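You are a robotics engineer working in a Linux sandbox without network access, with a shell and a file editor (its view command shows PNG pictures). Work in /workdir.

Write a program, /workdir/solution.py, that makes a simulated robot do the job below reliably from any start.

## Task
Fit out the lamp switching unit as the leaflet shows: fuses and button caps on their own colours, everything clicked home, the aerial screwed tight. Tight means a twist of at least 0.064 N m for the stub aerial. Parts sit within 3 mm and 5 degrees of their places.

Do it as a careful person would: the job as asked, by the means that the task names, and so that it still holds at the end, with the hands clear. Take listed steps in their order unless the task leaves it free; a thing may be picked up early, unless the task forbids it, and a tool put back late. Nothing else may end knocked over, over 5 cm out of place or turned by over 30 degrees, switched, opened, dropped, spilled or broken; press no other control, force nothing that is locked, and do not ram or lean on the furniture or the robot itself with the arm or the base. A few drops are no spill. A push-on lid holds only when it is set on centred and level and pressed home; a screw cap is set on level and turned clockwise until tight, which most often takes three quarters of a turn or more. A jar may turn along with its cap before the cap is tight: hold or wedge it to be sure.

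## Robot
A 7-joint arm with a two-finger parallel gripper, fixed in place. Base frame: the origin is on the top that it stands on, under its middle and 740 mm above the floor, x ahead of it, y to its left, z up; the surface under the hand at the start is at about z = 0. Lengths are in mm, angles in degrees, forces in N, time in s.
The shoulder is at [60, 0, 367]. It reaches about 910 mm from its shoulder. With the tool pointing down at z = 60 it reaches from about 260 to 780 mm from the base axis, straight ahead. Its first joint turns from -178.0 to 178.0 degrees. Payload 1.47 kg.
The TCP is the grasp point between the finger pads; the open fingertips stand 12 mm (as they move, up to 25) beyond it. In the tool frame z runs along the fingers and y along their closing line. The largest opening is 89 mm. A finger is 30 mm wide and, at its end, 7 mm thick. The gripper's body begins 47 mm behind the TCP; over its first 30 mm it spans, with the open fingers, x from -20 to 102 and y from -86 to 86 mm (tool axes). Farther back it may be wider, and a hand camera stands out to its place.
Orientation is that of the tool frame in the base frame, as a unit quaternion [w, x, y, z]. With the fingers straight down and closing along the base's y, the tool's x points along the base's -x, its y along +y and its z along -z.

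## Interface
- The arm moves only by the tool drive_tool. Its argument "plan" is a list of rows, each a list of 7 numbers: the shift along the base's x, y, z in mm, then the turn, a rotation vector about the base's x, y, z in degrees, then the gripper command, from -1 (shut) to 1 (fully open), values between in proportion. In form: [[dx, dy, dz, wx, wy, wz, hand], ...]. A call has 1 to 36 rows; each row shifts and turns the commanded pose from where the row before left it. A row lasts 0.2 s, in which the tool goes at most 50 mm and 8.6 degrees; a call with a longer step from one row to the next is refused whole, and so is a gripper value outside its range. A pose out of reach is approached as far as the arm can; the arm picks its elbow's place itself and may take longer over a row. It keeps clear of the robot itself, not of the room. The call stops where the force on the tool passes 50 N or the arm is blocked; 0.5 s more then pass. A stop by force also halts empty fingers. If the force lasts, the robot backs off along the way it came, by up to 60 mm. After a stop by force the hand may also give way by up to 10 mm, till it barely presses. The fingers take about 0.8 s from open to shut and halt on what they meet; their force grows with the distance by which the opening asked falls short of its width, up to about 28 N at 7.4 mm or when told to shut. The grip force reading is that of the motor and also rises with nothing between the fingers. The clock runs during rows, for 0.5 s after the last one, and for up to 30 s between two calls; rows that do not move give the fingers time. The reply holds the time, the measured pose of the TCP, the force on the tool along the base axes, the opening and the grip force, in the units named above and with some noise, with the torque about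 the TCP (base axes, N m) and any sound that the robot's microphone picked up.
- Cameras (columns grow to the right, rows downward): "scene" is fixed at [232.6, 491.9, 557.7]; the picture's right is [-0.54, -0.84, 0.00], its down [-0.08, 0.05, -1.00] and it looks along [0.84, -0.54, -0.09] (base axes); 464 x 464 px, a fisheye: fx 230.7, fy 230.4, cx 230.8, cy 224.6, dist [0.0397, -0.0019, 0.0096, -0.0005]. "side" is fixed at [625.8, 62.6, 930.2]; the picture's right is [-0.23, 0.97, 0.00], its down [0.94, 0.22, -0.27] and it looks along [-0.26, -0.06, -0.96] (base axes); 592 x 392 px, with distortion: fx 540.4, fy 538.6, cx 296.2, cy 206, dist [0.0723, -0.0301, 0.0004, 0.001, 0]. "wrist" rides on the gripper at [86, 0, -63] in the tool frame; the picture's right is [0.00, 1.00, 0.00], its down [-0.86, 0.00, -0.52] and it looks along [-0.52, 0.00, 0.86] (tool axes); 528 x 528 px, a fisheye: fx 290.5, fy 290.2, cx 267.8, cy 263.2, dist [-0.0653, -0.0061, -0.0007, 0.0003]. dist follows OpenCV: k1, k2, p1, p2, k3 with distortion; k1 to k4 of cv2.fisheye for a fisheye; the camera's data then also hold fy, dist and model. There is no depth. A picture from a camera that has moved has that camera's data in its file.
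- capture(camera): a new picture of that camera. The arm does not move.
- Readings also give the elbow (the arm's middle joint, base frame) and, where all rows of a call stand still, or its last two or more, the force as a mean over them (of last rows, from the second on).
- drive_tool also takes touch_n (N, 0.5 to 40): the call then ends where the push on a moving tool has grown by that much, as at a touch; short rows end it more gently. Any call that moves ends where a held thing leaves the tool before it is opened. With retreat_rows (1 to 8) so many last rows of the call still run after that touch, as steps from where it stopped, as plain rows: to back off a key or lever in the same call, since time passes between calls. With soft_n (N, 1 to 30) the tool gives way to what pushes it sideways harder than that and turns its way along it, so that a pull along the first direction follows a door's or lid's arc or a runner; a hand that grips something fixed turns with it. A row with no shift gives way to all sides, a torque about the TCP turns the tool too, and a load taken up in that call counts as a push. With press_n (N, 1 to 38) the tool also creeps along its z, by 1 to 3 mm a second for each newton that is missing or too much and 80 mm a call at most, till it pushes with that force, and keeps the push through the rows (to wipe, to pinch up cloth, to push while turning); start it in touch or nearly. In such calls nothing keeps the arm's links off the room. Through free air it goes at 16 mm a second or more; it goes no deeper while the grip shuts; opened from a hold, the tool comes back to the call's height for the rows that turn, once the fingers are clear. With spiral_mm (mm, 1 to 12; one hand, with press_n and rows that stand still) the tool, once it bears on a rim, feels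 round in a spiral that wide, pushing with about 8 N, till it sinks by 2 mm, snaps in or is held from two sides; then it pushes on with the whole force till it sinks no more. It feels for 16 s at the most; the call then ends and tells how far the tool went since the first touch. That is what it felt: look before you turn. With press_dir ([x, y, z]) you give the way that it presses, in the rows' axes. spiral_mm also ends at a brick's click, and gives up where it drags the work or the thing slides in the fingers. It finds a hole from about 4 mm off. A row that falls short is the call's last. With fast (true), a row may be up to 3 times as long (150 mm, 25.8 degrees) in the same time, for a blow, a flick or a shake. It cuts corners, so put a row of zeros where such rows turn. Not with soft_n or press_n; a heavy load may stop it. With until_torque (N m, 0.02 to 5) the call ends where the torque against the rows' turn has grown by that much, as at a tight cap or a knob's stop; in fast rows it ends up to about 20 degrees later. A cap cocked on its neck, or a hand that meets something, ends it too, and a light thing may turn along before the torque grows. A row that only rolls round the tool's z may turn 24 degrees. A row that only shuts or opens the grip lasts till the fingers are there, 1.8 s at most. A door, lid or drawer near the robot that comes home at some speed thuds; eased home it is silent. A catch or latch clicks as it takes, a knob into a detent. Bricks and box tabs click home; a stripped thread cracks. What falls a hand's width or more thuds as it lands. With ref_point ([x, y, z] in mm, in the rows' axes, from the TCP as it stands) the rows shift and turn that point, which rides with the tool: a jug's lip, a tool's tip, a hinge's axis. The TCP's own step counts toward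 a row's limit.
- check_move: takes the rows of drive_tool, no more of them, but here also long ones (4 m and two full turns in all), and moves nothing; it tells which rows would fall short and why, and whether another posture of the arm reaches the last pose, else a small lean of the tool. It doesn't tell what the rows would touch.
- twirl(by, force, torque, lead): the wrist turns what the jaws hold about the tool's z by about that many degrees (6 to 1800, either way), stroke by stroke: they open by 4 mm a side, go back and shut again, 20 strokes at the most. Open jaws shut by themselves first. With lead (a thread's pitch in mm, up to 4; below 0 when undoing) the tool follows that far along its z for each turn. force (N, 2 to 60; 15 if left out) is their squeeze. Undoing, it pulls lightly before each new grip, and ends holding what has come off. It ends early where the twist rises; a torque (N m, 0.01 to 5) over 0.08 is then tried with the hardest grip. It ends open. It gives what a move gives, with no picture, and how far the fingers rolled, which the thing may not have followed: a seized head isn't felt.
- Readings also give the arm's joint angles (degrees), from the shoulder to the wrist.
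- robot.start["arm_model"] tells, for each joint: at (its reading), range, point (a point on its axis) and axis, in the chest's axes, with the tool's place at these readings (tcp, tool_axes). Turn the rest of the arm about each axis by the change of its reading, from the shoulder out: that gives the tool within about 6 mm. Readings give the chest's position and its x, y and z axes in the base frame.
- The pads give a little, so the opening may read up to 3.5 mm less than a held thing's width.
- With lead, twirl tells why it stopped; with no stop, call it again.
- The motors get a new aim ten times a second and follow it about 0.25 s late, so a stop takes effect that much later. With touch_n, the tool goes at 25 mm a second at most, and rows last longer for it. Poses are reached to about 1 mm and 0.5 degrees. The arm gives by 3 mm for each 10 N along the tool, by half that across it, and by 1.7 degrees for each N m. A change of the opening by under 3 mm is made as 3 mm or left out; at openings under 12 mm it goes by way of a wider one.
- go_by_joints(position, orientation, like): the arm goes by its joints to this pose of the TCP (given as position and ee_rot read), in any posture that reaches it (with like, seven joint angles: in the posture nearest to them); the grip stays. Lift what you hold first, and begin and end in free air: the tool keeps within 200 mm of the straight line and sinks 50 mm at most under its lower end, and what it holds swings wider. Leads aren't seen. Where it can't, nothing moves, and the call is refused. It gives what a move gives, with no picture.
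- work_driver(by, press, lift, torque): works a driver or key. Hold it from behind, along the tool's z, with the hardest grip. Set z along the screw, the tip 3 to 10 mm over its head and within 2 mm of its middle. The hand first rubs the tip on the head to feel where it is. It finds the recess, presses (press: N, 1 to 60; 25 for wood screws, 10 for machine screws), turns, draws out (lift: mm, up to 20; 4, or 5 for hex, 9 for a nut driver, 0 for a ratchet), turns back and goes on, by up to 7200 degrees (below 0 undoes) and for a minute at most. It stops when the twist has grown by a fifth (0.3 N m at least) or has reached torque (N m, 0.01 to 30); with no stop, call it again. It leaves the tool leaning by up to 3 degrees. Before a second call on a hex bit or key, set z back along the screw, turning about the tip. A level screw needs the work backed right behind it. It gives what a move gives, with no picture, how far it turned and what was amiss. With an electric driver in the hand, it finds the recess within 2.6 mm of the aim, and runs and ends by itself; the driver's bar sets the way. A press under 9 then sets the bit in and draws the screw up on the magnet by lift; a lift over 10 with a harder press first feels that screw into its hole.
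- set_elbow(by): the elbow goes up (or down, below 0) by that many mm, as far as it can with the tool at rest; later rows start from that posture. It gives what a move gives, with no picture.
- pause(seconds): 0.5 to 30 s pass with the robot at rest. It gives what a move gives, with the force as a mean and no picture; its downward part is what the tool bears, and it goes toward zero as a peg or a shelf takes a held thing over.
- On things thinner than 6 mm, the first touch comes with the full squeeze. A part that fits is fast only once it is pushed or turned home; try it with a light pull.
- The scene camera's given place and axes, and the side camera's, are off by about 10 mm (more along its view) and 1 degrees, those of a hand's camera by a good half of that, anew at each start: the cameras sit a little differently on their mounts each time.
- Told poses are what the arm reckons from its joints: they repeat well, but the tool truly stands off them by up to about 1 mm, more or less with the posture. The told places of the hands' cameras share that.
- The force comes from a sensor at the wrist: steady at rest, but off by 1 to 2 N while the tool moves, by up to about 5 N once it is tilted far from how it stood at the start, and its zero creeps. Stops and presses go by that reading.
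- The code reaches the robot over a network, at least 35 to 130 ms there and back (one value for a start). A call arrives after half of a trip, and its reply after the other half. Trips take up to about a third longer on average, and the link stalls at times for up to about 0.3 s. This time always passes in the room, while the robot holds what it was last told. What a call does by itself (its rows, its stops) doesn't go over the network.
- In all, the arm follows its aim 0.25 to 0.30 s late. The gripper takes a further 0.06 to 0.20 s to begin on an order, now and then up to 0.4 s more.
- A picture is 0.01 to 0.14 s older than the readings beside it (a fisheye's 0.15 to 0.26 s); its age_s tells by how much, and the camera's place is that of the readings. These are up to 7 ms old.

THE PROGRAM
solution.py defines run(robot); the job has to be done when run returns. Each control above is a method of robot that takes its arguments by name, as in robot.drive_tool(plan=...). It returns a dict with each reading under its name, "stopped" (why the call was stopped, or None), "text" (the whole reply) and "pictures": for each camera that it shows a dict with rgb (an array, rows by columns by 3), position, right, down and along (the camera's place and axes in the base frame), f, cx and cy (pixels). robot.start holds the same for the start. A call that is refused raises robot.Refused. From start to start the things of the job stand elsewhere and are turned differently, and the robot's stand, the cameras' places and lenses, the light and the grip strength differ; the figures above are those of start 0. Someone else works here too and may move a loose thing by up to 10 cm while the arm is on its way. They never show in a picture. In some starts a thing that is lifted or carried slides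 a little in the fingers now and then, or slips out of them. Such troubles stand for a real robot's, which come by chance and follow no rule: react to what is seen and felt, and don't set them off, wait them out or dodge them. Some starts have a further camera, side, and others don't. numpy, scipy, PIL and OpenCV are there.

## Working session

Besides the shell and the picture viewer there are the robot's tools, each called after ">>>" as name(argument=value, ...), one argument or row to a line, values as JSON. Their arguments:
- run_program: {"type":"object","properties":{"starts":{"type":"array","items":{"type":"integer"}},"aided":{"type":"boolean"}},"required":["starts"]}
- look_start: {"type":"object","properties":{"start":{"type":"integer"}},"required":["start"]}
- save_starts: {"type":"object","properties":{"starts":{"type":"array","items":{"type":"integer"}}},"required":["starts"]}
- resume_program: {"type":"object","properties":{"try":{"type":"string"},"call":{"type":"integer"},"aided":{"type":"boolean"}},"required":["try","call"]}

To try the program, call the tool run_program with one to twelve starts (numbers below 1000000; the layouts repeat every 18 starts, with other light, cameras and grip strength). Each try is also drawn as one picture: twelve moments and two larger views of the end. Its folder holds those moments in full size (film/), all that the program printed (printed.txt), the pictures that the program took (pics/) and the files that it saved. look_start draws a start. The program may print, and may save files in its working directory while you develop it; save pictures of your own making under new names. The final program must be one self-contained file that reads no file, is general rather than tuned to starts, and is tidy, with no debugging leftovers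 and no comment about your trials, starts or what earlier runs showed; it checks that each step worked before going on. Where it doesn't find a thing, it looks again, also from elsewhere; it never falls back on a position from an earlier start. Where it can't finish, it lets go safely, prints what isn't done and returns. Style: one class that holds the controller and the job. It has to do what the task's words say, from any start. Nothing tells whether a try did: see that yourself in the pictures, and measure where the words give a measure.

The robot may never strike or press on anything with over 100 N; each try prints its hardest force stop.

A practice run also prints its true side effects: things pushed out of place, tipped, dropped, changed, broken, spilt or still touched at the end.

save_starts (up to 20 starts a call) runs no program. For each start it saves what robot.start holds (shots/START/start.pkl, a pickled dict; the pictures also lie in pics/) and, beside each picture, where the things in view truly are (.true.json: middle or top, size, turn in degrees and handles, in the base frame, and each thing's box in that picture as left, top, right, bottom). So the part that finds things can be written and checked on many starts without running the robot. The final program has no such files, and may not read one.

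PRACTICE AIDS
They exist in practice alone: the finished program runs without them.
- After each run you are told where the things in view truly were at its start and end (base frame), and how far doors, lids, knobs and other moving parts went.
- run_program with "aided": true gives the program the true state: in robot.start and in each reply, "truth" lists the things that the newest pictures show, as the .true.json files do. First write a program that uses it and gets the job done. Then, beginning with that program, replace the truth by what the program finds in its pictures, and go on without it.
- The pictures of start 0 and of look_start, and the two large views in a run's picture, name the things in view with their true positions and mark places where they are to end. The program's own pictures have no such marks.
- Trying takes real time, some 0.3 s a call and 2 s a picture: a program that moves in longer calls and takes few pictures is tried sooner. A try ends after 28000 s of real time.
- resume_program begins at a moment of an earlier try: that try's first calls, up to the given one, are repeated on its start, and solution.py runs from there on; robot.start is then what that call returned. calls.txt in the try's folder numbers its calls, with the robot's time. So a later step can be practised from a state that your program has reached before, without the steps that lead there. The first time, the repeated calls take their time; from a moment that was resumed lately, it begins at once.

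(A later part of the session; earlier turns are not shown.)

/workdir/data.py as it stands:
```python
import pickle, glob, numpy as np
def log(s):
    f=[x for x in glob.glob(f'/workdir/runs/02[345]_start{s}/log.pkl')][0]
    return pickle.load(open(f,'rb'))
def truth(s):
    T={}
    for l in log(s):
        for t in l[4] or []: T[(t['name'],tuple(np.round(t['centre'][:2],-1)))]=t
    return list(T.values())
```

```bash
cd /workdir && cat src/e_grips.py && cat src/dev_tail.py
```

```text
# ---------------------------------------------------------------- ways to hold a part

def lowest(tool, gap):
    """The height of the fingers' lowest corner."""
    return carry(tool, fingertip_corners(round(gap, 1)))[:, 2].min()


@lru_cache(maxsize=None)
def fingertip_corners(gap):
    return np.vstack([corners for material, corners in finger_solids(gap) if material == 'finger'])


def underside(part):
    return carry(part.frame, part.form.corners)[:, 2].min()


def closing_axes(part):
    """Level lines, in a part's own axes, along which the fingers can close on it."""
    up = part.frame[2, :3]
    if part.kind not in ROUND:
        axes = [X, Y, Z]
    elif abs(up[2]) > 0.7:
        axes = [toward(angle) for angle in range(0, 180, 20)]
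    else:
        axes = [unit_length(np.cross(Z, up))] + [Z] * (part.kind == 'cap')
    return [side * axis for axis in axes for side in (1, -1) if abs(axis @ up) < 0.4]


def width_along(part, axis):
    return 12.8 if part.kind == 'aerial' else float(np.ptp(part.form.corners @ axis))


def awkwardness(tool):
    """A cost that grows as the tool turns away from the arm's easiest way to hold it."""
    return length(turn_between(pose(facing(bearing(tool[:3, 3]), 10)), tool)) / 150


def holding(part, tool, axis):
    """A part as it will be held; chances counts the tries at its socket that this grip gets."""
    return Record(kind=part.kind, colour=part.colour, form=part.form, axis=axis, chances=0,
                  width=width_along(part, axis), hold=settled(inverse(tool) @ part.frame, axis, part))


def grip(held, tool, cost):
    """Ways to come at a grip: with the fingers well open or barely so, steeply or more flatly."""
    found = []
    for play, steepness, extra in ((12, 0.7, 0), (5, 0.7, 1.5), (5, -0.2, 3)):
        rise = unit_length(steepness * Z - tool[:3, 2])
        back = max(55, (62 - lowest(tool, held.width)) / rise[2])
        path = [shifted(tool, rise * share * back + 4 * Z) for share in (1, 0.6, 0.3, 0.1, 0)]
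        found.append(Record(path=path + [tool], gaps=[held.width + play, held.width], held=held,
                            cost=cost + extra + awkwardness(tool)))
    return found


def fitting_grips(part):
    """Grips on a part as it lies in which it can go straight to its socket."""
    fit, up, found = FITS[part.kind], part.frame[2, :3], []
    standing = up[2] > 0.9
    leans = (0, 15, -15, 30, -30) if standing else (fit.lean, fit.lean - 3)
    for axis, lean, extra in itertools.product(closing_axes(part), leans, fit.spare):
        side = np.cross(Z, axis)
        if not (standing or side @ up > 0.8) or (part.kind == 'radio' and axis @ X):
            continue
        along = -np.cos(np.radians(lean)) * Z - np.sin(np.radians(lean)) * side
        width = width_along(part, axis)
        tool = part.frame @ pose(np.array([np.cross(axis, along), axis, along]).T,
                                 (fit.free + extra) * Z - fingertip(width) * along)
        short = underside(part) + fit.lift - lowest(tool, width)
        tool = shifted(tool, max(short, 0) * Z if standing else tool[:3, 0] * short / tool[2, 0])
        if pad_cover(part, tool, axis)[0] > 3:
            found += grip(holding(part, tool, axis), tool, abs(lean - leans[0]) / 12 + extra / 2)
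    return found


def square_grips(part):
    """All grips square on a part as it lies that will do to carry it."""
    found, (points, _, areas) = [], skin(part.kind, part.colour)
    middle = carry(part.frame, np.average(points, 0, areas))
    height = np.ptp(carry(part.frame, part.form.corners)[:, 2])
    for axis, tilt, shift, lift in itertools.product(
            closing_axes(part), range(-36, 61, 12), range(-21, 22, 3), (1.1, 4, 10)):
        axes = facing(bearing(part.frame[:3, :3] @ axis) + 90, tilt)
        width = width_along(part, axis)
        tool = pose(axes, middle - fingertip(width) * axes[:, 2] + shift * axes[:, 0])
        tool = shifted(tool, (underside(part) + lift - lowest(tool, width)) * Z)
        cover, place = pad_cover(part, tool, axis)
        if lift < height - 3 and cover > 2:
            held = holding(part, tool, axis)
            cost = (30 / cover + length((place - middle)[:2]) / 5 + abs(shift) / 25
                    + abs(tilt - 5) / 60 + 1.5 * abs(axis[2])
                    + min([stance.cost for stance in stances(held)], default=np.inf))
            found += grip(held, tool, cost) if cost < np.inf else []
    return found


def carrying_grips(part):
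    """Grips to carry a part somewhere better; a fuse may be taken askew, as the pads turn it."""
    found, middle = square_grips(part), middle_of(part)
    for angle in (15, -15, 30, -30, 42) * (part.kind == 'fuse'):
        turn = pose(spin(Z, angle), middle) @ pose(place=-middle)
        for way in square_grips(Record(**dict(vars(part), frame=turn @ part.frame))):
            across = (carry(part.frame, part.form.corners) - middle) @ way.path[-1][:3, 1]
            way.gaps[0] += max(0, 2 * abs(across).max() - way.held.width - 2)
            way.cost += 1 + abs(angle) / 15
            found.append(way)
    return found


def pad_cover(part, tool, axis):
    """The area of a part's flanks, in mm2, under the less covered of the pads, and its middle."""
    points, outward, areas = skin(part.kind, part.colour)
    width, across = width_along(part, axis), points @ axis
    x, _, z = carry(inverse(tool) @ part.frame, points).T
    aside, back = 15 - abs(x), fingertip(width) - 1.2 - z
    under = ((aside > 0) & (back > 0) & (aside + back > 2) & (abs(outward @ axis) > 0.7)
             & (abs(across - (across.min() + across.max()) / 2) > width / 2 - 1.2))
    cover = min(areas[under & (side * outward @ axis > 0)].sum() for side in (1, -1))
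    return cover, carry(part.frame, points[under].mean(0)) if cover else None


@lru_cache(maxsize=None)
def skin(kind, colour):
    form = shape(part_shape(kind, colour).solids, 0.9)
    return form.points, form.outward, form.areas


def settled(hold, axis, part):
    """A part's pose in the hand once the pads have squared and centred it."""
    along = hold[:3, :3] @ axis
    square = Rotation.align_vectors([Y * np.sign(along[1])], [along])[0].as_matrix()
    middle = middle_of(Record(form=part.form, frame=hold))
    return pose(square, middle * [1, 0, 1]) @ pose(place=-middle) @ hold


def seatings(held, home):
    """Ways to bring a held part down toward its home, which is a frame in the room."""
    fit, found = FITS[held.kind], []
    angles = range(0, 360, 15) if held.kind in ROUND else range(0, 360, 180)
    travel = fit.mouth - fit.home
    for angle in angles[:1] if held.kind == 'radio' else angles:
        tool = home @ pose(spin(Z, angle)) @ inverse(held.hold)
        top = max(travel + 40, 70 - lowest(tool, held.width))
        for short, extra in fit.shorts:
            found.append(Record(
                path=[shifted(tool, rise * Z) for rise in (top, top / 2, travel, short)],
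                gaps=[held.width, held.width + 7], short=short,
                cost=awkwardness(tool) + extra))
    return found


def stances(held):
    """Ways to hold a part on the bench, over the origin, or as little above it as the hand allows.

    The radio board leans when it is set on edge, so as to tip the right way.
    """
    first, found = X if abs(held.axis[2]) > 0.5 else Z, []
    for up in [side * axis for axis in (first, np.cross(first, held.axis)) for side in (1, -1)]:
        if up[2] < -0.5 or (up[2] > 0.5 and held.kind in TOPPLING):
            continue
        x, _, z = held.hold[:3, :3] @ (up + 0.25 * Z * (held.kind == 'radio'))
        tool = pose(facing(0, np.degrees(np.arctan2(x, -z))))
        part = Record(form=held.form, frame=tool @ held.hold)
        tool = shifted(tool, -middle_of(part) * [1, 1, 0] - underside(part) * Z)
        body = carry(tool, hand_points(round(held.width))[1])
        drop = max(0.0, 0.6 - lowest(tool, held.width), 8 - body[:, 2].min())
        if drop < 16:
            unsteady = 3 * abs(up[0]) if held.kind == 'fuse' else -2 * up[2]
            found.append(Record(tool=tool, drop=drop, cost=drop / 2 + unsteady))
    return found


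def layings(held, spot):
    """Ways to put a held part down at a spot on the bench, each with the part as it then lies."""
    found = []
    for stance, heading in itertools.product(stances(held), range(0, 360, 30)):
        tool = pose(spin(Z, heading), spot) @ stance.tool
        found.append(Record(
            path=[shifted(tool, (stance.drop + rise) * Z) for rise in (70, 35, 12, 0)],
            part=Record(kind=held.kind, colour=held.colour, form=held.form, frame=tool @ held.hold),
            gaps=[held.width, held.width + 14], cost=stance.cost))
    return found


def downward_ways(place, headings, gap, rise):
    """Ways to bring the fingertips straight down to a place."""
    tools = [pose(facing(heading, 0), place + fingertip(gap) * Z) for heading in headings]
    return [Record(path=[shifted(tool, share * rise * Z) for share in (1, 0.5, 0.1, 0)],
                   gaps=[gap], cost=awkwardness(tool)) for tool in tools]


# ======================= development tail: logging only
import pickle, time, traceback, copy, resource
np.set_printoptions(precision=1, suppress=True, linewidth=200)
RESUME = None
STOP_AFTER = None
ONLY = None
CAP = 4200
VERBOSE = False
_print = print
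def print(*a, **k):
    k.pop('flush', None)
    with open('log.txt', 'a') as f: _print(*a, file=f, **k)
    line = ' '.join(map(str, a))
    if line[:1].isalpha() or ' END ' in line: _print(line[:600] if 'Traceback' in line else line[:200])
class Counted:
    def __init__(s, r): s.r, s.n, s.start, s.Refused, s.truth, s.t = r, 0, r.start, r.Refused, [], 0; s.shots = []; s.hops = []; s.q = np.array(r.start['joint angles'])
    def __getattr__(s, name):
        def call(**k):
            try: o = getattr(s.r, name)(**k)
            except s.r.Refused as e:
                print(f'   #{s.n} REFUSED {name}', str(e)[:150], s.q, np.array(k.get('like', 0)), np.array(k.get('position', 0))); s.hops.append((s.q, k, None)); raise
            s.n += 1
            if name == 'go_by_joints':
                s.hops.append((s.q, k, o['joint angles'])); pickle.dump(s.hops, open('hops.pkl', 'wb'))
            q0, s.q = s.q, np.array(o.get('joint angles', s.q))
            s.t = o.get('time_s', s.t)
            if name == 'capture': s.truth = o.get('truth') or []
            odd = [l for l in o['text'].splitlines() if l.startswith(('heard', 'out of', 'stopped', 'fingers rolled', 'strokes')) and 'as much as was asked' not in l]
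            if odd: print(f'   #{s.n} {name}', ' | '.join(odd)[:260])
            if name == 'go_by_joints' and abs(np.array(o['joint angles']) - k['like']).max() > 30: print(f'   #{s.n} POSTURE', q0, np.array(k['like']), s.q)
            return o
        return call
def six(F): return np.r_[F[:3, 3], Rotation.from_matrix(F[:3, :3]).as_rotvec(degrees=True)]
def ang(T): return f'{T[:3,3].round()} h{bearing(np.cross(T[:3,1],-Z)):.0f} t{np.degrees(np.arctan2(T[2,0],-T[2,2])):.0f}'
def brief(p): return f'{p.colour[:3]}{p.kind[:3]}{middle_of(p).round(1)} up{p.frame[2,:3]} m{p.match:.2f} s{getattr(p,"support",0):.2f}'
_standing, _refine = standing_height, refine
class Dev(Fitter):
    def say(s, *a): print(f'#{s.robot.n} t{s.robot.t:.0f}/{time.time()-s.t0:.0f}', *a, flush=True)
    def near_truth(s, place, r=25):
        return [(t['name'], t['centre'], t.get('yaw'), t.get('tilt')) for t in s.robot.truth if length(np.array(t['centre']) - place) < r and 'unit' not in t['name']]
    def photograph(s):
        try: return super().photograph()
        finally: s.note()
    def note(s):
        s.shots.append(dict(call=s.robot.n, tool=s.tool, gap=s.gap, truth=s.robot.truth, unit=s.unit and s.unit.frame, held=s.held and (s.held.kind, s.held.colour, s.held.hold),
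                            rises=[x.rise for x in s.seats], mount=s.mount, balance=s.balance, leaflet=s.leaflet and s.leaflet.frame))
        pickle.dump(s.shots, open('shots.pkl', 'wb'))
    def survey(s):
        views = super().survey()
        s.say('survey', len(views), 'unit', six(s.unit.frame)[[0, 1, 5]], 'leaflet', six(s.leaflet.frame)[[0, 1, 5]])
        return views
    def study(s):
        if RESUME: return
        super().study()
        s.say('study', s.printed, 'mount', six(s.mount).round(2).tolist(), 'unit', six(s.unit.frame), 'leaflet', six(s.leaflet.frame)[[0, 1, 5]])
        print('     ', ' | '.join(brief(p) for p in s.loose))
    def fill(s, seat):
        if ONLY is None or any(seat is s.seats[i] for i in ONLY): super().fill(seat)
    def advance(s, seat):
        st = {k: v for k, v in s.__dict__.items() if k not in ('robot', 'shots', 'troubles')}
        st['loose'] = [Record(**{k: v for k, v in p.__dict__.items() if k != 'views'}) for p in s.loose]
        if time.time() - s.t0 > CAP: raise SystemExit
        if s.save: pickle.dump(st, open(f'state_{s.robot.n}.pkl', 'wb'))
        try: super().advance(seat)
        except ValueError: print(traceback.format_exc()); raise
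        if STOP_AFTER and STOP_AFTER(s, seat): raise SystemExit
    def search(s, turn):
        super().search(turn); s.say('search', f'pic{len(s.shots)}', ang(s.tool))
    def take_stock(s, views, wanted=None):
        f = super().take_stock(views, wanted)
        if len(views) == 1: print(f'      pic{len(s.shots)} stock:', ' | '.join(brief(p) for p in f))
        return f
    def find(s, seat):
        p = super().find(seat); s.say('FOUND', brief(p), 'propped' * bool(s.props_of(p)), s.near_truth(middle_of(p))); return p
    def pick(s, part, way):
        s.say(f'pick pic{len(s.shots)}', brief(part), 'direct' if way.held.chances else 'CARRY', f'tot{way.total:.1f}', ang(way.path[-1]), f'gap{way.gaps[0]:.0f} q', s.joints.round())
        planned = way.held.hold
        s.trace = []; s.aim = way.path[-1]
        try: super().pick(part, way)
        finally:
            if not s.held or VERBOSE: print('      trace', ' '.join(s.trace))
            s.trace = None
        print('      gap', s.gap, 'hold-planned', six(s.held.hold @ inverse(planned))[3:], s.held.hold[:3, 3] - planned[:3, 3])
    trace = None
    def nudge(s, *a, **k):
        try: return super().nudge(*a, **k)
        finally:
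            if s.trace is not None and length((s.tool - s.aim)[:3, 3]) < 9: s.trace.append(f'{(s.tool - s.aim)[:3, 3]}g{s.gap:.1f}F{s.force.round()}'.replace('  ', ' ').replace('[ ', '['))
    def put_down(s, seat):
        super().put_down(seat); s.say('put down', brief(s.loose[-1]))
    def sees_unit(s, view, about=BOARD * Z):
        a = s.unit.frame; ok = super().sees_unit(view, about)
        print(f'      pic{len(s.shots)} unit', ok, f'sup{s.last_support[0]:.2f} agree{agreement(view[-1:], s.unit):.2f}', carry(inverse(a) @ s.unit.frame, about) - about, f'{six(inverse(a) @ s.unit.frame)[5]:.2f}')
        return ok
    def follow_unit(s):
        r = super().follow_unit(); s.say('follow unit', r, six(s.unit.frame)[[0, 1, 5]]); return r
    def true_hold(s, view, way):
        part = view.load[0]; a = part.frame; m0 = middle_of(s.in_hand()[0]); r = super().true_hold(view, way)
        tr = s.near_truth(middle_of(part), 14); m1 = middle_of(s.in_hand()[0])
        print(f'      inhand sup{s.last_support[0]:.2f} shift', (part.frame - a)[:3, 3] @ view.camera[:3, :2], r, 'mid', m0, 'moved', m1 - m0, tr)
        return r
    def bear_down(s, limit):
        tr = []; z0 = s.tool[:3, 3]
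        try:
            for load in super().bear_down(limit):
                tr.append(f'{z0[2]-s.tool[2,3]:.1f}:{load:.1f}'); yield load
        finally:
            ax = s.unit.frame[:3, :3]; print('      push', ' '.join(tr), 'side', ((s.tool[:3, 3] - z0) @ ax)[:2], 'F', ((s.force - s.zero) @ ax)[:2])
    def insert(s, seat, way):
        s.say('insert', seat.colour, seat.kind, ang(way.path[2]), 'lean', (inverse(s.unit.frame) @ way.path[2])[:2, 2], 'short', way.short, 'q', s.joints.round())
        super().insert(seat, way)
        print('      in: tool-mouth', ((s.tool - way.path[2])[:3, 3] @ s.unit.frame[:3, :3]), 'unit z', round(s.unit.frame[2, 3], 1), 'fast', seat.fast)
    def press(s, seat):
        s.say('PRESS', seat.colour, seat.kind); super().press(seat)
    def gauge(s, seat, view=None):
        try: super().gauge(seat, view)
        finally: s.say(f'gauge pic{len(s.shots)}', seat.colour, seat.kind, 'rise', seat.rise and round(seat.rise, 1), 'fast', seat.fast, s.scores, s.near_truth(s.home_of(seat)[:3, 3] + 15 * Z, 22))
def refine(*a, **k):
    r = _refine(*a, **k); Dev.last_support[0] = r; return r
_showing = showing
def showing(view, part, others):
    r = _showing(view, part, others); Dev.scores.append(f'{Dev.last_support[0]:.2f}*{r:.2f}'); return r
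def standing_height(*a):
    Dev.scores.clear(); return _standing(*a)
Dev.last_support, Dev.scores = [0], []
def run(robot):
    r = Counted(robot)
    if RESUME:
        f = Dev.__new__(Dev); f.__dict__.update(pickle.load(open(RESUME, 'rb'))); f.robot = r; r.n = int(RESUME.split('_')[-1][:-4]); f.heed(robot.start)
        f.troubles = RuntimeError, ValueError, robot.Refused
    else: f = Dev(r)
    f.t0, f.shots, f.save = time.time(), [], True
    if RESUME:
        f.save = False
    try: f.work()
    except SystemExit: pass
    except Exception: print(traceback.format_exc())
    f.say('END', [(x.kind[0], x.rise and round(x.rise, 1)) for x in f.seats], 'MB', resource.getrusage(resource.RUSAGE_SELF).ru_maxrss // 1000, 'cpu', round(time.process_time()))
```

```bash
cd /workdir && cat lg.sh && grep -n "did not close\|pick pic\|FOUND\|put down" runs/037_start69/log.txt | cut -c1-230 | head -70
```

```text
#!/bin/sh
# lg.sh run from to [width]
grep -v -e REFUSED -e "^ *trace" -e "heard: snap$" -e 'unit True' runs/$1/log.txt | sed -e 's/; the commanded pose is now the measured one//' -e 's/  */ /g' -e 's/\[ /[/g' | cut -c1-${4:-200} | sed -n "$2,$3p"
5:#27 t46/79 FOUND purfus[ 595.3 -377.9    2.6] up[-0.  1. -0.] m0.49 s0.70  [('purple fuse', [596.0, -378.0, 3.0], -179.0, 90)]
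6:#31 t53/87 pick pic12 purfus[ 595.3 -376.5    2.6] up[-0.  1.  0.] m0.48 s0.75 direct tot3.3 [ 595. -355.   25.] h-89 t59 gap31 q [-15.  50.   0.  98. -84.  56. 141.]
20:#88 t130/187 FOUND redfus[ 574.2 -480.     2.6] up[ 0.  1. -0.] m0.53 s0.81  [('red fuse', [575.0, -480.0, 3.0], 90.0, 90)]
21:#92 t137/196 pick pic18 redfus[ 574.5 -480.3    2.6] up[0. 1. 0.] m0.52 s0.84 CARRY tot2.4 [ 570. -480.   26.] h-1 t0 gap31 q [-43.  66.   0.  54.  -0.  60. -43.]
24:#114 t178/239 put down redfus[ 270.  -330.     2.6] up[-0.  1. -0.] m1.00 s1.00
26:#117 t182/243 FOUND redfus[ 269.2 -330.5    2.6] up[-0.  1. -0.] m0.54 s0.85  [('red fuse', [270.0, -331.0, 3.0], -30.0, 90)]
27:#122 t191/251 pick pic21 redfus[ 269.8 -331.4    2.6] up[-0.  1. -0.] m0.53 s0.65 direct tot3.8 [ 259. -350.   25.] h60 t59 gap31 q [-103.   55.   25.   93.   15.   84. -147.]
40:#176 t263/344 FOUND yelfus[ 645.2 -516.2    2.6] up[0. 1. 0.] m0.63 s0.82  [('yellow fuse', [646.0, -514.0, 3.0], 146.0, 90)]
41:#180 t277/364 pick pic26 yelfus[ 646.6 -513.7    2.6] up[ 0.  1. -0.] m0.59 s0.83 CARRY tot9.0 [ 647. -509.   29.] h-93 t36 gap36 q [-20.  72. -26.  55. -13.  41.  78.]
43:yellow fuse: the fingers did not close on it
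47:#199 t306/385 FOUND yelfus[ 644.6 -513.9    2.6] up[0. 1. 0.] m0.58 s0.80  [('yellow fuse', [645.0, -514.0, 3.0], 146.0, 90)]
48:#203 t326/412 pick pic29 yelfus[ 644.4 -514.9    2.6] up[-0.  1.  0.] m0.62 s0.87 CARRY tot8.7 [ 645. -505.   28.] h-93 t48 gap36 q [-28.  68.  -2.  61. -62.  47. 108.]
50:yellow fuse: the fingers did not close on it
54:#224 t357/434 FOUND yelfus[ 642.2 -513.8    2.6] up[ 0.  1. -0.] m0.66 s0.72  [('yellow fuse', [643.0, -514.0, 3.0], 147.0, 90)]
55:#228 t378/463 pick pic32 yelfus[ 642.4 -513.1    2.6] up[ 0.  1. -0.] m0.58 s0.83 CARRY tot8.9 [ 642. -512.   29.] h-81 t24 gap37 q [-37.  68.  -1.  56. -24.  41.  60.]
57:yellow fuse: the fingers did not close on it
61:#247 t407/486 FOUND yelfus[ 639.5 -513.8    2.6] up[0. 1. 0.] m0.58 s0.86  [('yellow fuse', [640.0, -514.0, 3.0], 147.0, 90)]
62:#251 t427/512 pick pic35 yelfus[ 639.5 -513.7    2.6] up[0. 1. 0.] m0.60 s0.86 CARRY tot8.6 [ 640. -505.   29.] h-93 t36 gap36 q [-33.  67.  -0.  59. -47.  44.  92.]
65:yellow fuse: the fingers did not close on it
69:#270 t456/532 FOUND yelfus[ 617.6 -524.5    2.6] up[0. 1. 0.] m0.57 s0.63  [('yellow fuse', [618.0, -523.0, 3.0], 143.0, 90)]
70:#274 t469/549 pick pic38 yelfus[ 617.7 -523.4    2.6] up[0. 1. 0.] m0.58 s0.85 CARRY tot8.0 [ 618. -519.   29.] h-97 t36 gap36 q [-33.  66.  -3.  60. -44.  45.  93.]
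72:yellow fuse: the fingers did not close on it
76:#293 t498/567 FOUND yelfus[ 615.6 -523.5    2.6] up[ 0.  1. -0.] m0.62 s0.75  [('yellow fuse', [616.0, -523.0, 3.0], 143.0, 90)]
77:#297 t512/584 pick pic41 yelfus[ 617.2 -522.3    2.6] up[0. 1. 0.] m0.57 s0.78 CARRY tot8.7 [ 617. -521.   29.] h-96 t24 gap36 q [-26.  72. -23.  51.   0.  48.  64.]
79:yellow fuse: the fingers did not close on it
83:#316 t540/605 FOUND yelfus[ 614.9 -523.6    2.6] up[0. 1. 0.] m0.61 s0.80  [('yellow fuse', [616.0, -523.0, 3.0], 143.0, 90)]
84:#320 t554/621 pick pic44 yelfus[ 615.3 -523.7    2.6] up[0. 1. 0.] m0.59 s0.82 CARRY tot8.4 [ 616. -514.   28.] h-96 t48 gap36 q [-31.  64.  -1.  67. -66.  47. 112.]
86:yellow fuse: the fingers did not close on it
90:#339 t584/641 FOUND yelfus[ 611.8 -524.5    2.6] up[ 0.  1. -0.] m0.62 s0.75  [('yellow fuse', [613.0, -523.0, 3.0], 144.0, 90)]
95:#351 t609/665 FOUND yelfus[ 612.8 -523.2    2.6] up[0. 1. 0.] m0.54 s0.88  [('yellow fuse', [613.0, -523.0, 3.0], 144.0, 90)]
96:#354 t621/679 pick pic50 yelfus[ 613.  -523.2    2.6] up[0. 1. 0.] m0.54 s0.83 CARRY tot7.8 [ 613. -522.   29.] h-84 t24 gap37 q [-37.  64.  -4.  63. -22.  38.  62.]
98:yellow fuse: the fingers did not close on it
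102:#373 t650/698 FOUND yelfus[ 609.1 -524.2    2.6] up[0. 1. 0.] m0.52 s0.88  [('yellow fuse', [611.0, -524.0, 3.0], 145.0, 90)]
103:#376 t661/713 pick pic53 yelfus[ 610.5 -523.6    2.6] up[0. 1. 0.] m0.58 s0.81 CARRY tot7.5 [ 611. -523.   29.] h-94 t24 gap36 q [-34.  68.  -7.  56. -19.  46.  70.]
105:yellow fuse: the fingers did not close on it
109:#395 t690/733 FOUND yelfus[ 607.4 -524.3    2.6] up[0. 1. 0.] m0.56 s0.86  [('yellow fuse', [609.0, -524.0, 3.0], 145.0, 90)]
110:#399 t703/749 pick pic56 yelfus[ 609.2 -523.7    2.6] up[0. 1. 0.] m0.58 s0.83 CARRY tot7.4 [ 610. -519.   29.] h-95 t36 gap36 q [-34.  63.  -2.  67. -47.  41.  93.]
112:yellow fuse: the fingers did not close on it
116:#418 t733/771 FOUND yelfus[ 607.1 -523.7    2.6] up[ 0.  1. -0.] m0.57 s0.87  [('yellow fuse', [608.0, -524.0, 3.0], 146.0, 90)]
117:#423 t748/790 pick pic59 yelfus[ 607.3 -524.2    2.6] up[ 0.  1. -0.] m0.61 s0.86 CARRY tot7.9 [ 608. -514.   28.] h-94 t48 gap36 q [-33.  62.   1.  72. -70.  45. 114.]
119:yellow fuse: the fingers did not close on it
123:#442 t778/810 FOUND yelfus[ 605.3 -524.     2.6] up[0. 1. 0.] m0.57 s0.87  [('yellow fuse', [606.0, -524.0, 3.0], 146.0, 90)]
124:#446 t791/823 pick pic62 yelfus[ 605.3 -524.3    2.6] up[ 0.  1. -0.] m0.59 s0.82 CARRY tot8.7 [ 609. -515.   28.] h-109 t48 gap33 q [ -7.  83. -50.  53.   1.  50.  91.]
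127:#467 t830/851 put down yelfus[ 270.  -330.     2.6] up[-0.  1.  0.] m1.00 s1.00
129:#472 t838/857 FOUND yelfus[ 271.3 -331.1    2.6] up[0. 1. 0.] m0.61 s0.89  [('yellow fuse', [272.0, -331.0, 3.0], 60.0, 90)]
130:#478 t847/865 pick pic65 yelfus[ 270.1 -331.2    2.6] up[0. 1. 0.] m0.50 s0.69 direct tot4.3 [ 289. -342.   25.] h150 t59 gap31 q [-31.  71. -27.  60.   5. 109. 155.]
143:#527 t915/938 FOUND blucap[287.5  66.2   6.5] up[-0. -0.  1.] m0.50 s0.92  [('blue button cap', [288.0, 66.0, 7.0], -130.0, 0)]
144:#531 t920/945 pick pic70 blucap[287.1  64.5   6.5] up[-0. -0.  1.] m0.53 s0.91 direct tot2.5 [287.  65.  29.] h-3 t0 gap32 q [ 14.  -4.   2. 175.  -0.   9.  20.]
158:#584 t990/1033 FOUND whicap[187.9  29.4   6.5] up[0. 0. 1.] m0.67 s0.76  [('white button cap', [188.0, 30.0, 7.0], -103.0, 0)]
159:#587 t996/1040 pick pic76 whicap[188.3  29.8   6.5] up[0. 0. 1.] m0.58 s0.71 direct tot4.3 [200.  34.  30.] h21 t-30 gap32 q [  7.   2.   9. 164.  -3.  44.  -1.]
172:#635 t1061/1120 FOUND oracap[264.6  99.3   6.5] up[0. 0. 1.] m0.63 s0.92  [('orange button cap', [264.0, 100.0, 7.0], -93.0, 0)]
173:#638 t1067/1126 pick pic81 oracap[264.2  99.    6.5] up[0. 0. 1.] m0.61 s0.98 direct tot2.5 [270. 101.  29.] h14 t-15 gap32 q [ 24.   2.  -0. 162.   4.  32.   4.]
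186:#685 t1130/1215 FOUND blurel[376.6 167.4  10.5] up[-0.  1.  0.] m0.50 s0.84  [('relay', [377.0, 167.0, 11.0], -98.0, 90)]
187:#689 t1138/1225 pick pic86 blurel[376.6 167.2  10.5] up[-0.  1. -0.] m0.49 s0.80 CARRY tot1.1 [377. 167.  35.] h-9 t0 gap40 q [ 31.  11.  -3. 152.   2.  17.  35.]
190:#709 t1176/1267 put down blurel[ 270.  -330.    10.5] up[0. 1. 0.] m1.00 s1.00
192:#712 t1180/1271 FOUND blurel[ 269.  -332.3   10.5] up[-0.  1.  0.] m0.43 s0.91  [('relay', [271.0, -331.0, 11.0], -180.0, 90)]
193:#717 t1186/1279 pick pic89 blurel[ 269.1 -332.1   10.5] up[-0.  1.  0.] m0.50 s0.76 direct tot2.4 [ 269. -310.   29.] h-90 t53 gap40 q [-10.  46.  -2. 159.  62. -61.  29.]
208:#803 t1299/1434 FOUND blurel[356.9  32.6  10.5] up[-0.  1.  0.] m0.51 s0.76  [('relay', [358.0, 33.0, 11.0], -140.0, 90)]
209:#810 t1310/1445 pick pic94 blurel[356.9  33.4  10.5] up[-0.  1.  0.] m0.48 s0.84 direct tot5.6 [342.  51.  28.] h-49 t56 gap40 q [107.  28. -49. 159. -58.  38. 166.]
222:#863 t1384/1546 FOUND blurel[195.5 104.7  10.5] up[0. 1. 0.] m0.36 s0.68  [('relay', [196.0, 106.0, 11.0], 57.0, 90)]
223:#870 t1396/1557 pick pic99 blurel[196.1 105.3  10.5] up[0. 1. 0.] m0.39 s0.69 direct tot3.9 [215.  93.  29.] h146 t53 gap40 q [  -7.   52.   -1.  119. -156.  -62.    4.]
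233:#901 t1451/1623 put down blurel[ 270.  -330.    17.5] up[-0.  0.  1.] m1.00 s1.00
235:#905 t1456/1629 FOUND blurel[ 269.2 -328.9   17.5] up[0. 0. 1.] m0.30 s0.71  [('relay', [270.0, -329.0, 18.0], -150.0, 0)]
236:#908 t1460/1633 pick pic105 blurel[ 269.3 -328.8   17.5] up[0. 0. 1.] m0.23 s0.78 direct tot1.3 [ 269. -329.   47.] h-59 t-0 gap40 q [-54.  12.  -3. 146.   1.  22.   2.]
249:#959 t1526/1723 FOUND redrad[ 464.  -462.5    6. ] up[ 0. -0.  1.] m0.35 s0.85  [('radio board', [464.0, -462.0, 6.0], -11.0, 0)]
250:#962 t1530/1727 pick pic110 redrad[ 464.1 -462.6    6. ] up[ 0. -0.  1.] m0.46 s0.82 direct tot3.3 [ 464. -463.   27.] h-11 t0 gap52 q [-49.  46.   0.  91.   0.  43. -39.]
264:#1018 t1618/1842 FOUND braaer[ 670.  -254.7    6. ] up[-0.   1.  -0.1] m0.52 s0.68  [('stub aerial', [671.0, -254.0, 6.0], -146.0, 94)]
265:#1024 t1627/1849 pick pic115 braaer[ 669.6 -254.7    6. ] up[-0.   1.  -0.1] m0.58 s0.81 direct tot2.8 [ 666. -257.   28.] h35 t57 gap25 q [ -40.   51.   -0.   94.   81.   55. -138.]
```

```bash
cd /workdir && grep -n -B3 "is taken" runs/037_start66/log.txt | cut -c1-200 | head -70; grep -n "def surround" -A14 src/*.py
```

```text
124-#510 t801/846 pick pic63 blurel[ 160.3 -255.1   10.5] up[0. 1. 0.] m0.12 s0.58 CARRY tot1.0 [ 172. -259.   29.] h-17 t-24 gap40 q [-55.  12.  -1. 148. -22.  42. -20.]
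125-      trace [-0.6 0.3 4.4]g40.0F[0. -0. -0.] [0.5 -0.7 3.4]g40.0F[0. -0. -0.] [-0.2 0.1 4.3]g40.0F[0. -0. -0.] [-0.2 0.  4.3]g40.0F[0. -0. -0.] [-0.1 -0.3 -1. ]g40.0F[0. -0. 0.] [0.7 0.3 0.1]g40.0
126-      gap 28.0 hold-planned [-0.   0.1 -0. ] [-0.3  0.  -0.7]
127:blue relay: the place to put it down is taken
128-      pic65 unit True sup0.77 agree0.44 [ 0.2  0.  -0.1] 0.04
129-#528 t836/878 follow unit True [ 353.5 -257.6  -46.8]
130:blue relay: the place to put it down is taken
131-      pic67 unit True sup0.77 agree0.44 [0.2 0.1 0.1] -0.05
132-#536 t853/904 follow unit True [ 353.8 -257.7  -46.8]
133:blue relay: the place to put it down is taken
134-      pic69 unit True sup0.76 agree0.44 [-0.1  0.2  0.1] -0.01
135-#542 t870/925 follow unit True [ 353.8 -257.5  -46.8]
136:blue relay: the place to put it down is taken
137-      pic71 unit True sup0.77 agree0.45 [ 0.7  0.3 -0.1] 0.05
138-#548 t884/948 follow unit True [ 354.5 -257.8  -46.8]
139:blue relay: the place to put it down is taken
140-      pic73 unit True sup0.76 agree0.44 [-1.8 -0.1 -0.2] -0.01
141-#555 t900/971 follow unit True [ 353.1 -256.5  -46.8]
142:blue relay: the place to put it down is taken
143-      pic75 unit True sup0.80 agree0.44 [ 1.  -0.3  0.1] -0.03
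144-#561 t914/994 follow unit True [ 353.6 -257.4  -46.8]
145:blue relay: the place to put it down is taken
146-      pic77 unit True sup0.77 agree0.44 [-0.1  0.5 -0.3] 0.02
147-#573 t936/1027 follow unit True [ 353.9 -257.   -46.8]
148:blue relay: the place to put it down is taken
149-      pic79 unit True sup0.77 agree0.44 [ 0.3 -0.7  0.6] -0.07
150-#581 t955/1058 follow unit True [ 353.5 -257.6  -46.9]
151:blue relay: the place to put it down is taken
152-      pic81 unit True sup0.77 agree0.44 [-0.3  0.9 -0.2] 0.11
153-#587 t968/1079 follow unit True [ 354.  -256.8  -46.8]
154:blue relay: the place to put it down is taken
155-      pic83 unit True sup0.77 agree0.44 [ 0.5  0.4 -0.1] -0.19
156-#595 t986/1108 follow unit True [ 354.6 -256.9  -47. ]
157:blue relay: the place to put it down is taken
158-      pic85 unit True sup0.78 agree0.43 [ 0.  -1.1  0. ] 0.14
159-#601 t999/1129 follow unit True [ 353.8 -257.7  -46.8]
160:blue relay: the place to put it down is taken
src/d_find.py:138:def surround(views, place, radius):
src/d_find.py-139-    """The share of a ring round a place that is bench top or otherwise accounted for."""
src/d_find.py-140-    ring = place + radius * toward(np.arange(0, 360, 10)[:, None])
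src/d_find.py-141-    looks = [(view,) + pixels_of(view, ring) for view in views]
src/d_find.py-142-    return 1 - (sum(((view.ground[where] < 0.25) & shown).sum() for view, where, shown in looks)
src/d_find.py-143-                / max(12, sum(shown.sum() for _, _, shown in looks)))
src/d_find.py-144-
src/d_find.py-145-
src/d_find.py-146-def views_of(views, place, most=3):
src/d_find.py-147-    showing = [view for view in views if pixels_of(view, place)[1]]
src/d_find.py-148-    return sorted(showing, key=lambda view: length(view.camera[:3, 3] - place))[:most]
src/d_find.py-149-
src/d_find.py-150-
src/d_find.py-151-def resting(form, axes, support=0.0):
src/d_find.py-152-    """The frame of a shape that lies turned so on a level support, its origin over zero."""
```

```bash
cd /workdir && sed -n 40,127p runs/037_start69/log.txt | grep -A1 "pick pic" | grep trace | sed 's/.*\(\[[^[]*\]g[0-9.]*F\[[^]]*\] \[[^[]*\]g[0-9.]*F\[[^]]*\] \[[^[]*\]g[0-9.]*F\[[^]]*\] \[[^[]*\]g[0-9.]*F\[[^]]*\] \[[^[]*\]g[0-9.]*F\[[^]]*\]\)$/\1/' ; cat t21.py; cat lib.py
```

```text
[0.1 0.1 -0.5]g36.0F[0. 0. -1.] [0.2 -0.1 0.7]g36.0F[-0. 1. -1.] [0.2 0. -0.5]g36.0F[0. 0. 1.] [0.3 0.1 0.1]g22.4F[-0. 0. 2.] [0.2 0. -0.5]g36.0F[-0. 0. -0.]
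[-0.6 0.3 -0.5]g36.0F[-0. 1. -0.] [0.6 0.1 -0.1]g36.0F[-0. 1. -0.] [0.  0.2 -0. ]g36.0F[0. 0. -0.] [0.  0.1 -0. ]g22.4F[0. 1. -0.] [0.  0.1 -0.1]g36.0F[0. 1. -0.]
[-0.1 0.5 0. ]g36.9F[0. 0. -1.] [-0. -0.4 -0.8]g36.9F[-0. 0. -0.] [0.1 -0.3 0. ]g36.9F[-0. 1. -1.] [-0.2 0.6 0.9]g22.4F[-0. 0. 1.] [-0.2 0.1 0. ]g37.2F[-0. 1. -1.]
[-0.5 0.1 -0.4]g36.0F[-0. 1. 0.] [0.1 -0.1 -0.3]g36.0F[-0. 1. -0.] [0.3 -0.1 0.5]g36.0F[-1. 1. -0.] [0.3 -0.1 0.4]g22.4F[-1. 1. -0.] [0.3 -0.1 0.4]g36.0F[-0. 1. -0.]
[-0.8 0.3 -0.6]g36.0F[-0. 0. -0.] [-0.3 -0.8 0.1]g36.0F[0. 0. -0.] [0. -0.3 -0.4]g36.0F[-0. 1. -1.] [0.1 -0.4 0. ]g22.4F[-0. 0. 1.] [0.1 -0.1 -0.3]g36.0F[-1. 1. -0.]
[0. -0.2 -0.3]g36.0F[0. 1. -0.] [-0.5 -0.1 0.1]g36.0F[0. 1. -0.] [-0.4 0. -0. ]g36.0F[-0. 0. -0.] [-0.6 -0.1 -0.1]g22.4F[-0. 1. -0.] [-0.6 -0.1 -0.1]g36.0F[-0. 1. -1.]
[-0.5 0.5 -1. ]g37.2F[-0. 1. -0.] [-0.2 -0.6 0. ]g37.2F[-1. 1. -0.] [-0.1 0.1 -0.2]g37.2F[-1. 1. -0.] [0. 0. 0.3]g22.4F[-0. 1. 1.] [-0.2 0.2 -0.1]g37.2F[0. 0. -0.]
[-0.7 0.5 -1. ]g36.0F[-1. 1. -0.] [0.1 -0.3 0.4]g36.0F[-0. 1. -0.] [0.3 0.3 -0.4]g36.0F[-0. 1. -0.] [0.3 0.3 -0.2]g22.4F[-0. 1. -0.] [0.4 0.3 -0.3]g36.0F[-0. 1. -1.]
[-0.7 -0.1 -0.7]g36.0F[-1. 1. -0.] [0.5 0.2 0.4]g36.0F[-1. 1. -0.] [-0.4 -0.3 -0.5]g36.0F[-0. 1. 0.] [0. -0.1 0.2]g22.4F[-1. 1. 0.] [0. -0.1 0.1]g36.0F[-0. 0. -0.]
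[0.1 0.1 -0.3]g36.0F[-1. 1. 0.] [0.2 0.1 -0.4]g36.0F[-1. 1. -0.] [0.1 0.4 0.4]g36.0F[-0. 1. -1.] [-0.1 -0.  0.6]g22.4F[-0. 1. -0.] [-0.1 -0.  0.6]g36.0F[-0. 2. -0.]
[-0.9 0.6 -0. ]g32.8F[0. 1. 0.] [-0.5 -0.2 -0.1]g33.2F[-0. 2. -0.] [0.3 0. -0.2]g33.2F[-0. 1. -0.] [0.5 0. 0.2]g19.2F[0. 1. 1.] [0.4 0. 6.6]g19.2F[-0. 1. -0.]
from lib import *
# t21.py run half k pic:x,y,z ...
S=shots(sys.argv[1]); half=int(sys.argv[2]); k=int(sys.argv[3]); ims=[]
for a in sys.argv[4:]:
    n,_,p=a.partition(':'); v=view_of(S,int(n))
    im=crop(v,np.array([float(x) for x in p.split(',')]),half,k) if p else cv2.resize(v.rgb.clip(0,255).astype(np.uint8),(2*half*k,)*2,interpolation=cv2.INTER_AREA)
    o=np.zeros((2*half*k,2*half*k,3),np.uint8); o[:im.shape[0],:im.shape[1]]=im; cv2.putText(o,n,(4,18),0,.6,(255,255,0),2); ims.append(o)
w=max(1,1300//(2*half*k))
while len(ims)%w and len(ims)>w: ims.append(ims[0]*0)
Image.fromarray(np.vstack([np.hstack(ims[i:i+w]) for i in range(0,len(ims),w)])).save('tmp/v.png')
import glob,sys
from data import *
from tools import sheet
import os
for f in os.environ.get('PARTS','a_geom b_models c_edges d_find e_grips f_job').split(): exec(compile(open(f'/workdir/src/{f}.py').read(),f,'exec'))
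np.set_printoptions(precision=2,suppress=True,linewidth=170)
def six(F): return np.r_[F[:3,3],Rotation.from_matrix(F[:3,:3]).as_rotvec(degrees=True)]
def dots(view,lines,k=3,box=None):
    im=cv2.resize(view.rgb.clip(0,255).astype(np.uint8),None,fx=k,fy=k,interpolation=cv2.INTER_CUBIC)
    for l in lines:
        if l is None: continue
        for p in l.pixels: cv2.circle(im,tuple(np.round(((p+.5)*k-.5)*8).astype(int)),7,(0,255,255),-1,cv2.LINE_AA,3)
    if box: x,y,w,h=[int(v*k) for v in box]; im=im[max(0,y):y+h,max(0,x):x+w]
    return im
def true_part(t):
    n=t['name'].split(); R=spin(Z,t.get('yaw',0))
    if n[-1]=='fuse': kind,col,R='fuse',n[0],R@spin(X,t['tilt'])
    elif n[-1]=='cap': kind,col='cap',n[0]; R=R@spin(X,t['tilt'])
    elif n[0]=='relay': kind,col,R='relay','blue',R@spin(X,t['tilt'])
    elif n[0]=='radio': kind,col='radio','red'; R=R@spin(X,t['tilt'])
    elif n[-1]=='aerial': kind,col,R='aerial','brass',R@spin(Z,90)@spin(X,t['tilt'])
    else: return None
    form=part_shape(kind,col); mid=(form.corners.min(0)+form.corners.max(0))/2
    F=pose(R,t['centre']-R@mid)
    if t['centre'][2]<12 and not(kind=='fuse' and t['centre'][2]>4): F[2,3]-=carry(F,form.corners)[:,2].min()
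    return Record(kind=kind,colour=col,form=form,frame=F,name=t['name'])
import json
from PIL import Image
def shots(run):
    "views of a logged run; index = pic number (1-based)"
    S=pickle.load(open(f'/workdir/runs/{run}/shots.pkl','rb')); files=sorted(glob.glob(f'/workdir/runs/{run}/pics/*_wrist.png'),key=lambda f:int(os.path.basename(f).split('_')[0]))
    files=files[len(files)-len(S):]
    for s,f in zip(S,files): s['file']=f
    return [None]+S
def view_of(S,i,mount=None):
    s=S[i]; last=S[-1]; pic=json.load(open(s['file'][:-3]+'json')); pic['rgb']=np.array(Image.open(s['file']).convert('RGB'))
    v=make_view(pic,s['tool'],s['gap'],last['mount'] if mount is None else mount); read_colours(v,last['balance']); forget(v,[Record(form=LEAFLET,frame=last['leaflet'])]); return v
def crop(v,place,half,k,lines=()):
    c=project(v,place); return dots(v,lines,k,(c[0]-half,c[1]-half,2*half,2*half))
def from_state(run, n):
    start=int(run.split('start')[1]); st=pickle.load(open(f'/workdir/shots/{start}/start.pkl','rb')) if os.path.exists(f'/workdir/shots/{start}/start.pkl') else None
    f=Fitter.__new__(Fitter); f.__dict__.update(dict(bold=False)); f.__dict__.update(pickle.load(open(f'/workdir/runs/{run}/state_{n}.pkl','rb'))); return f
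```

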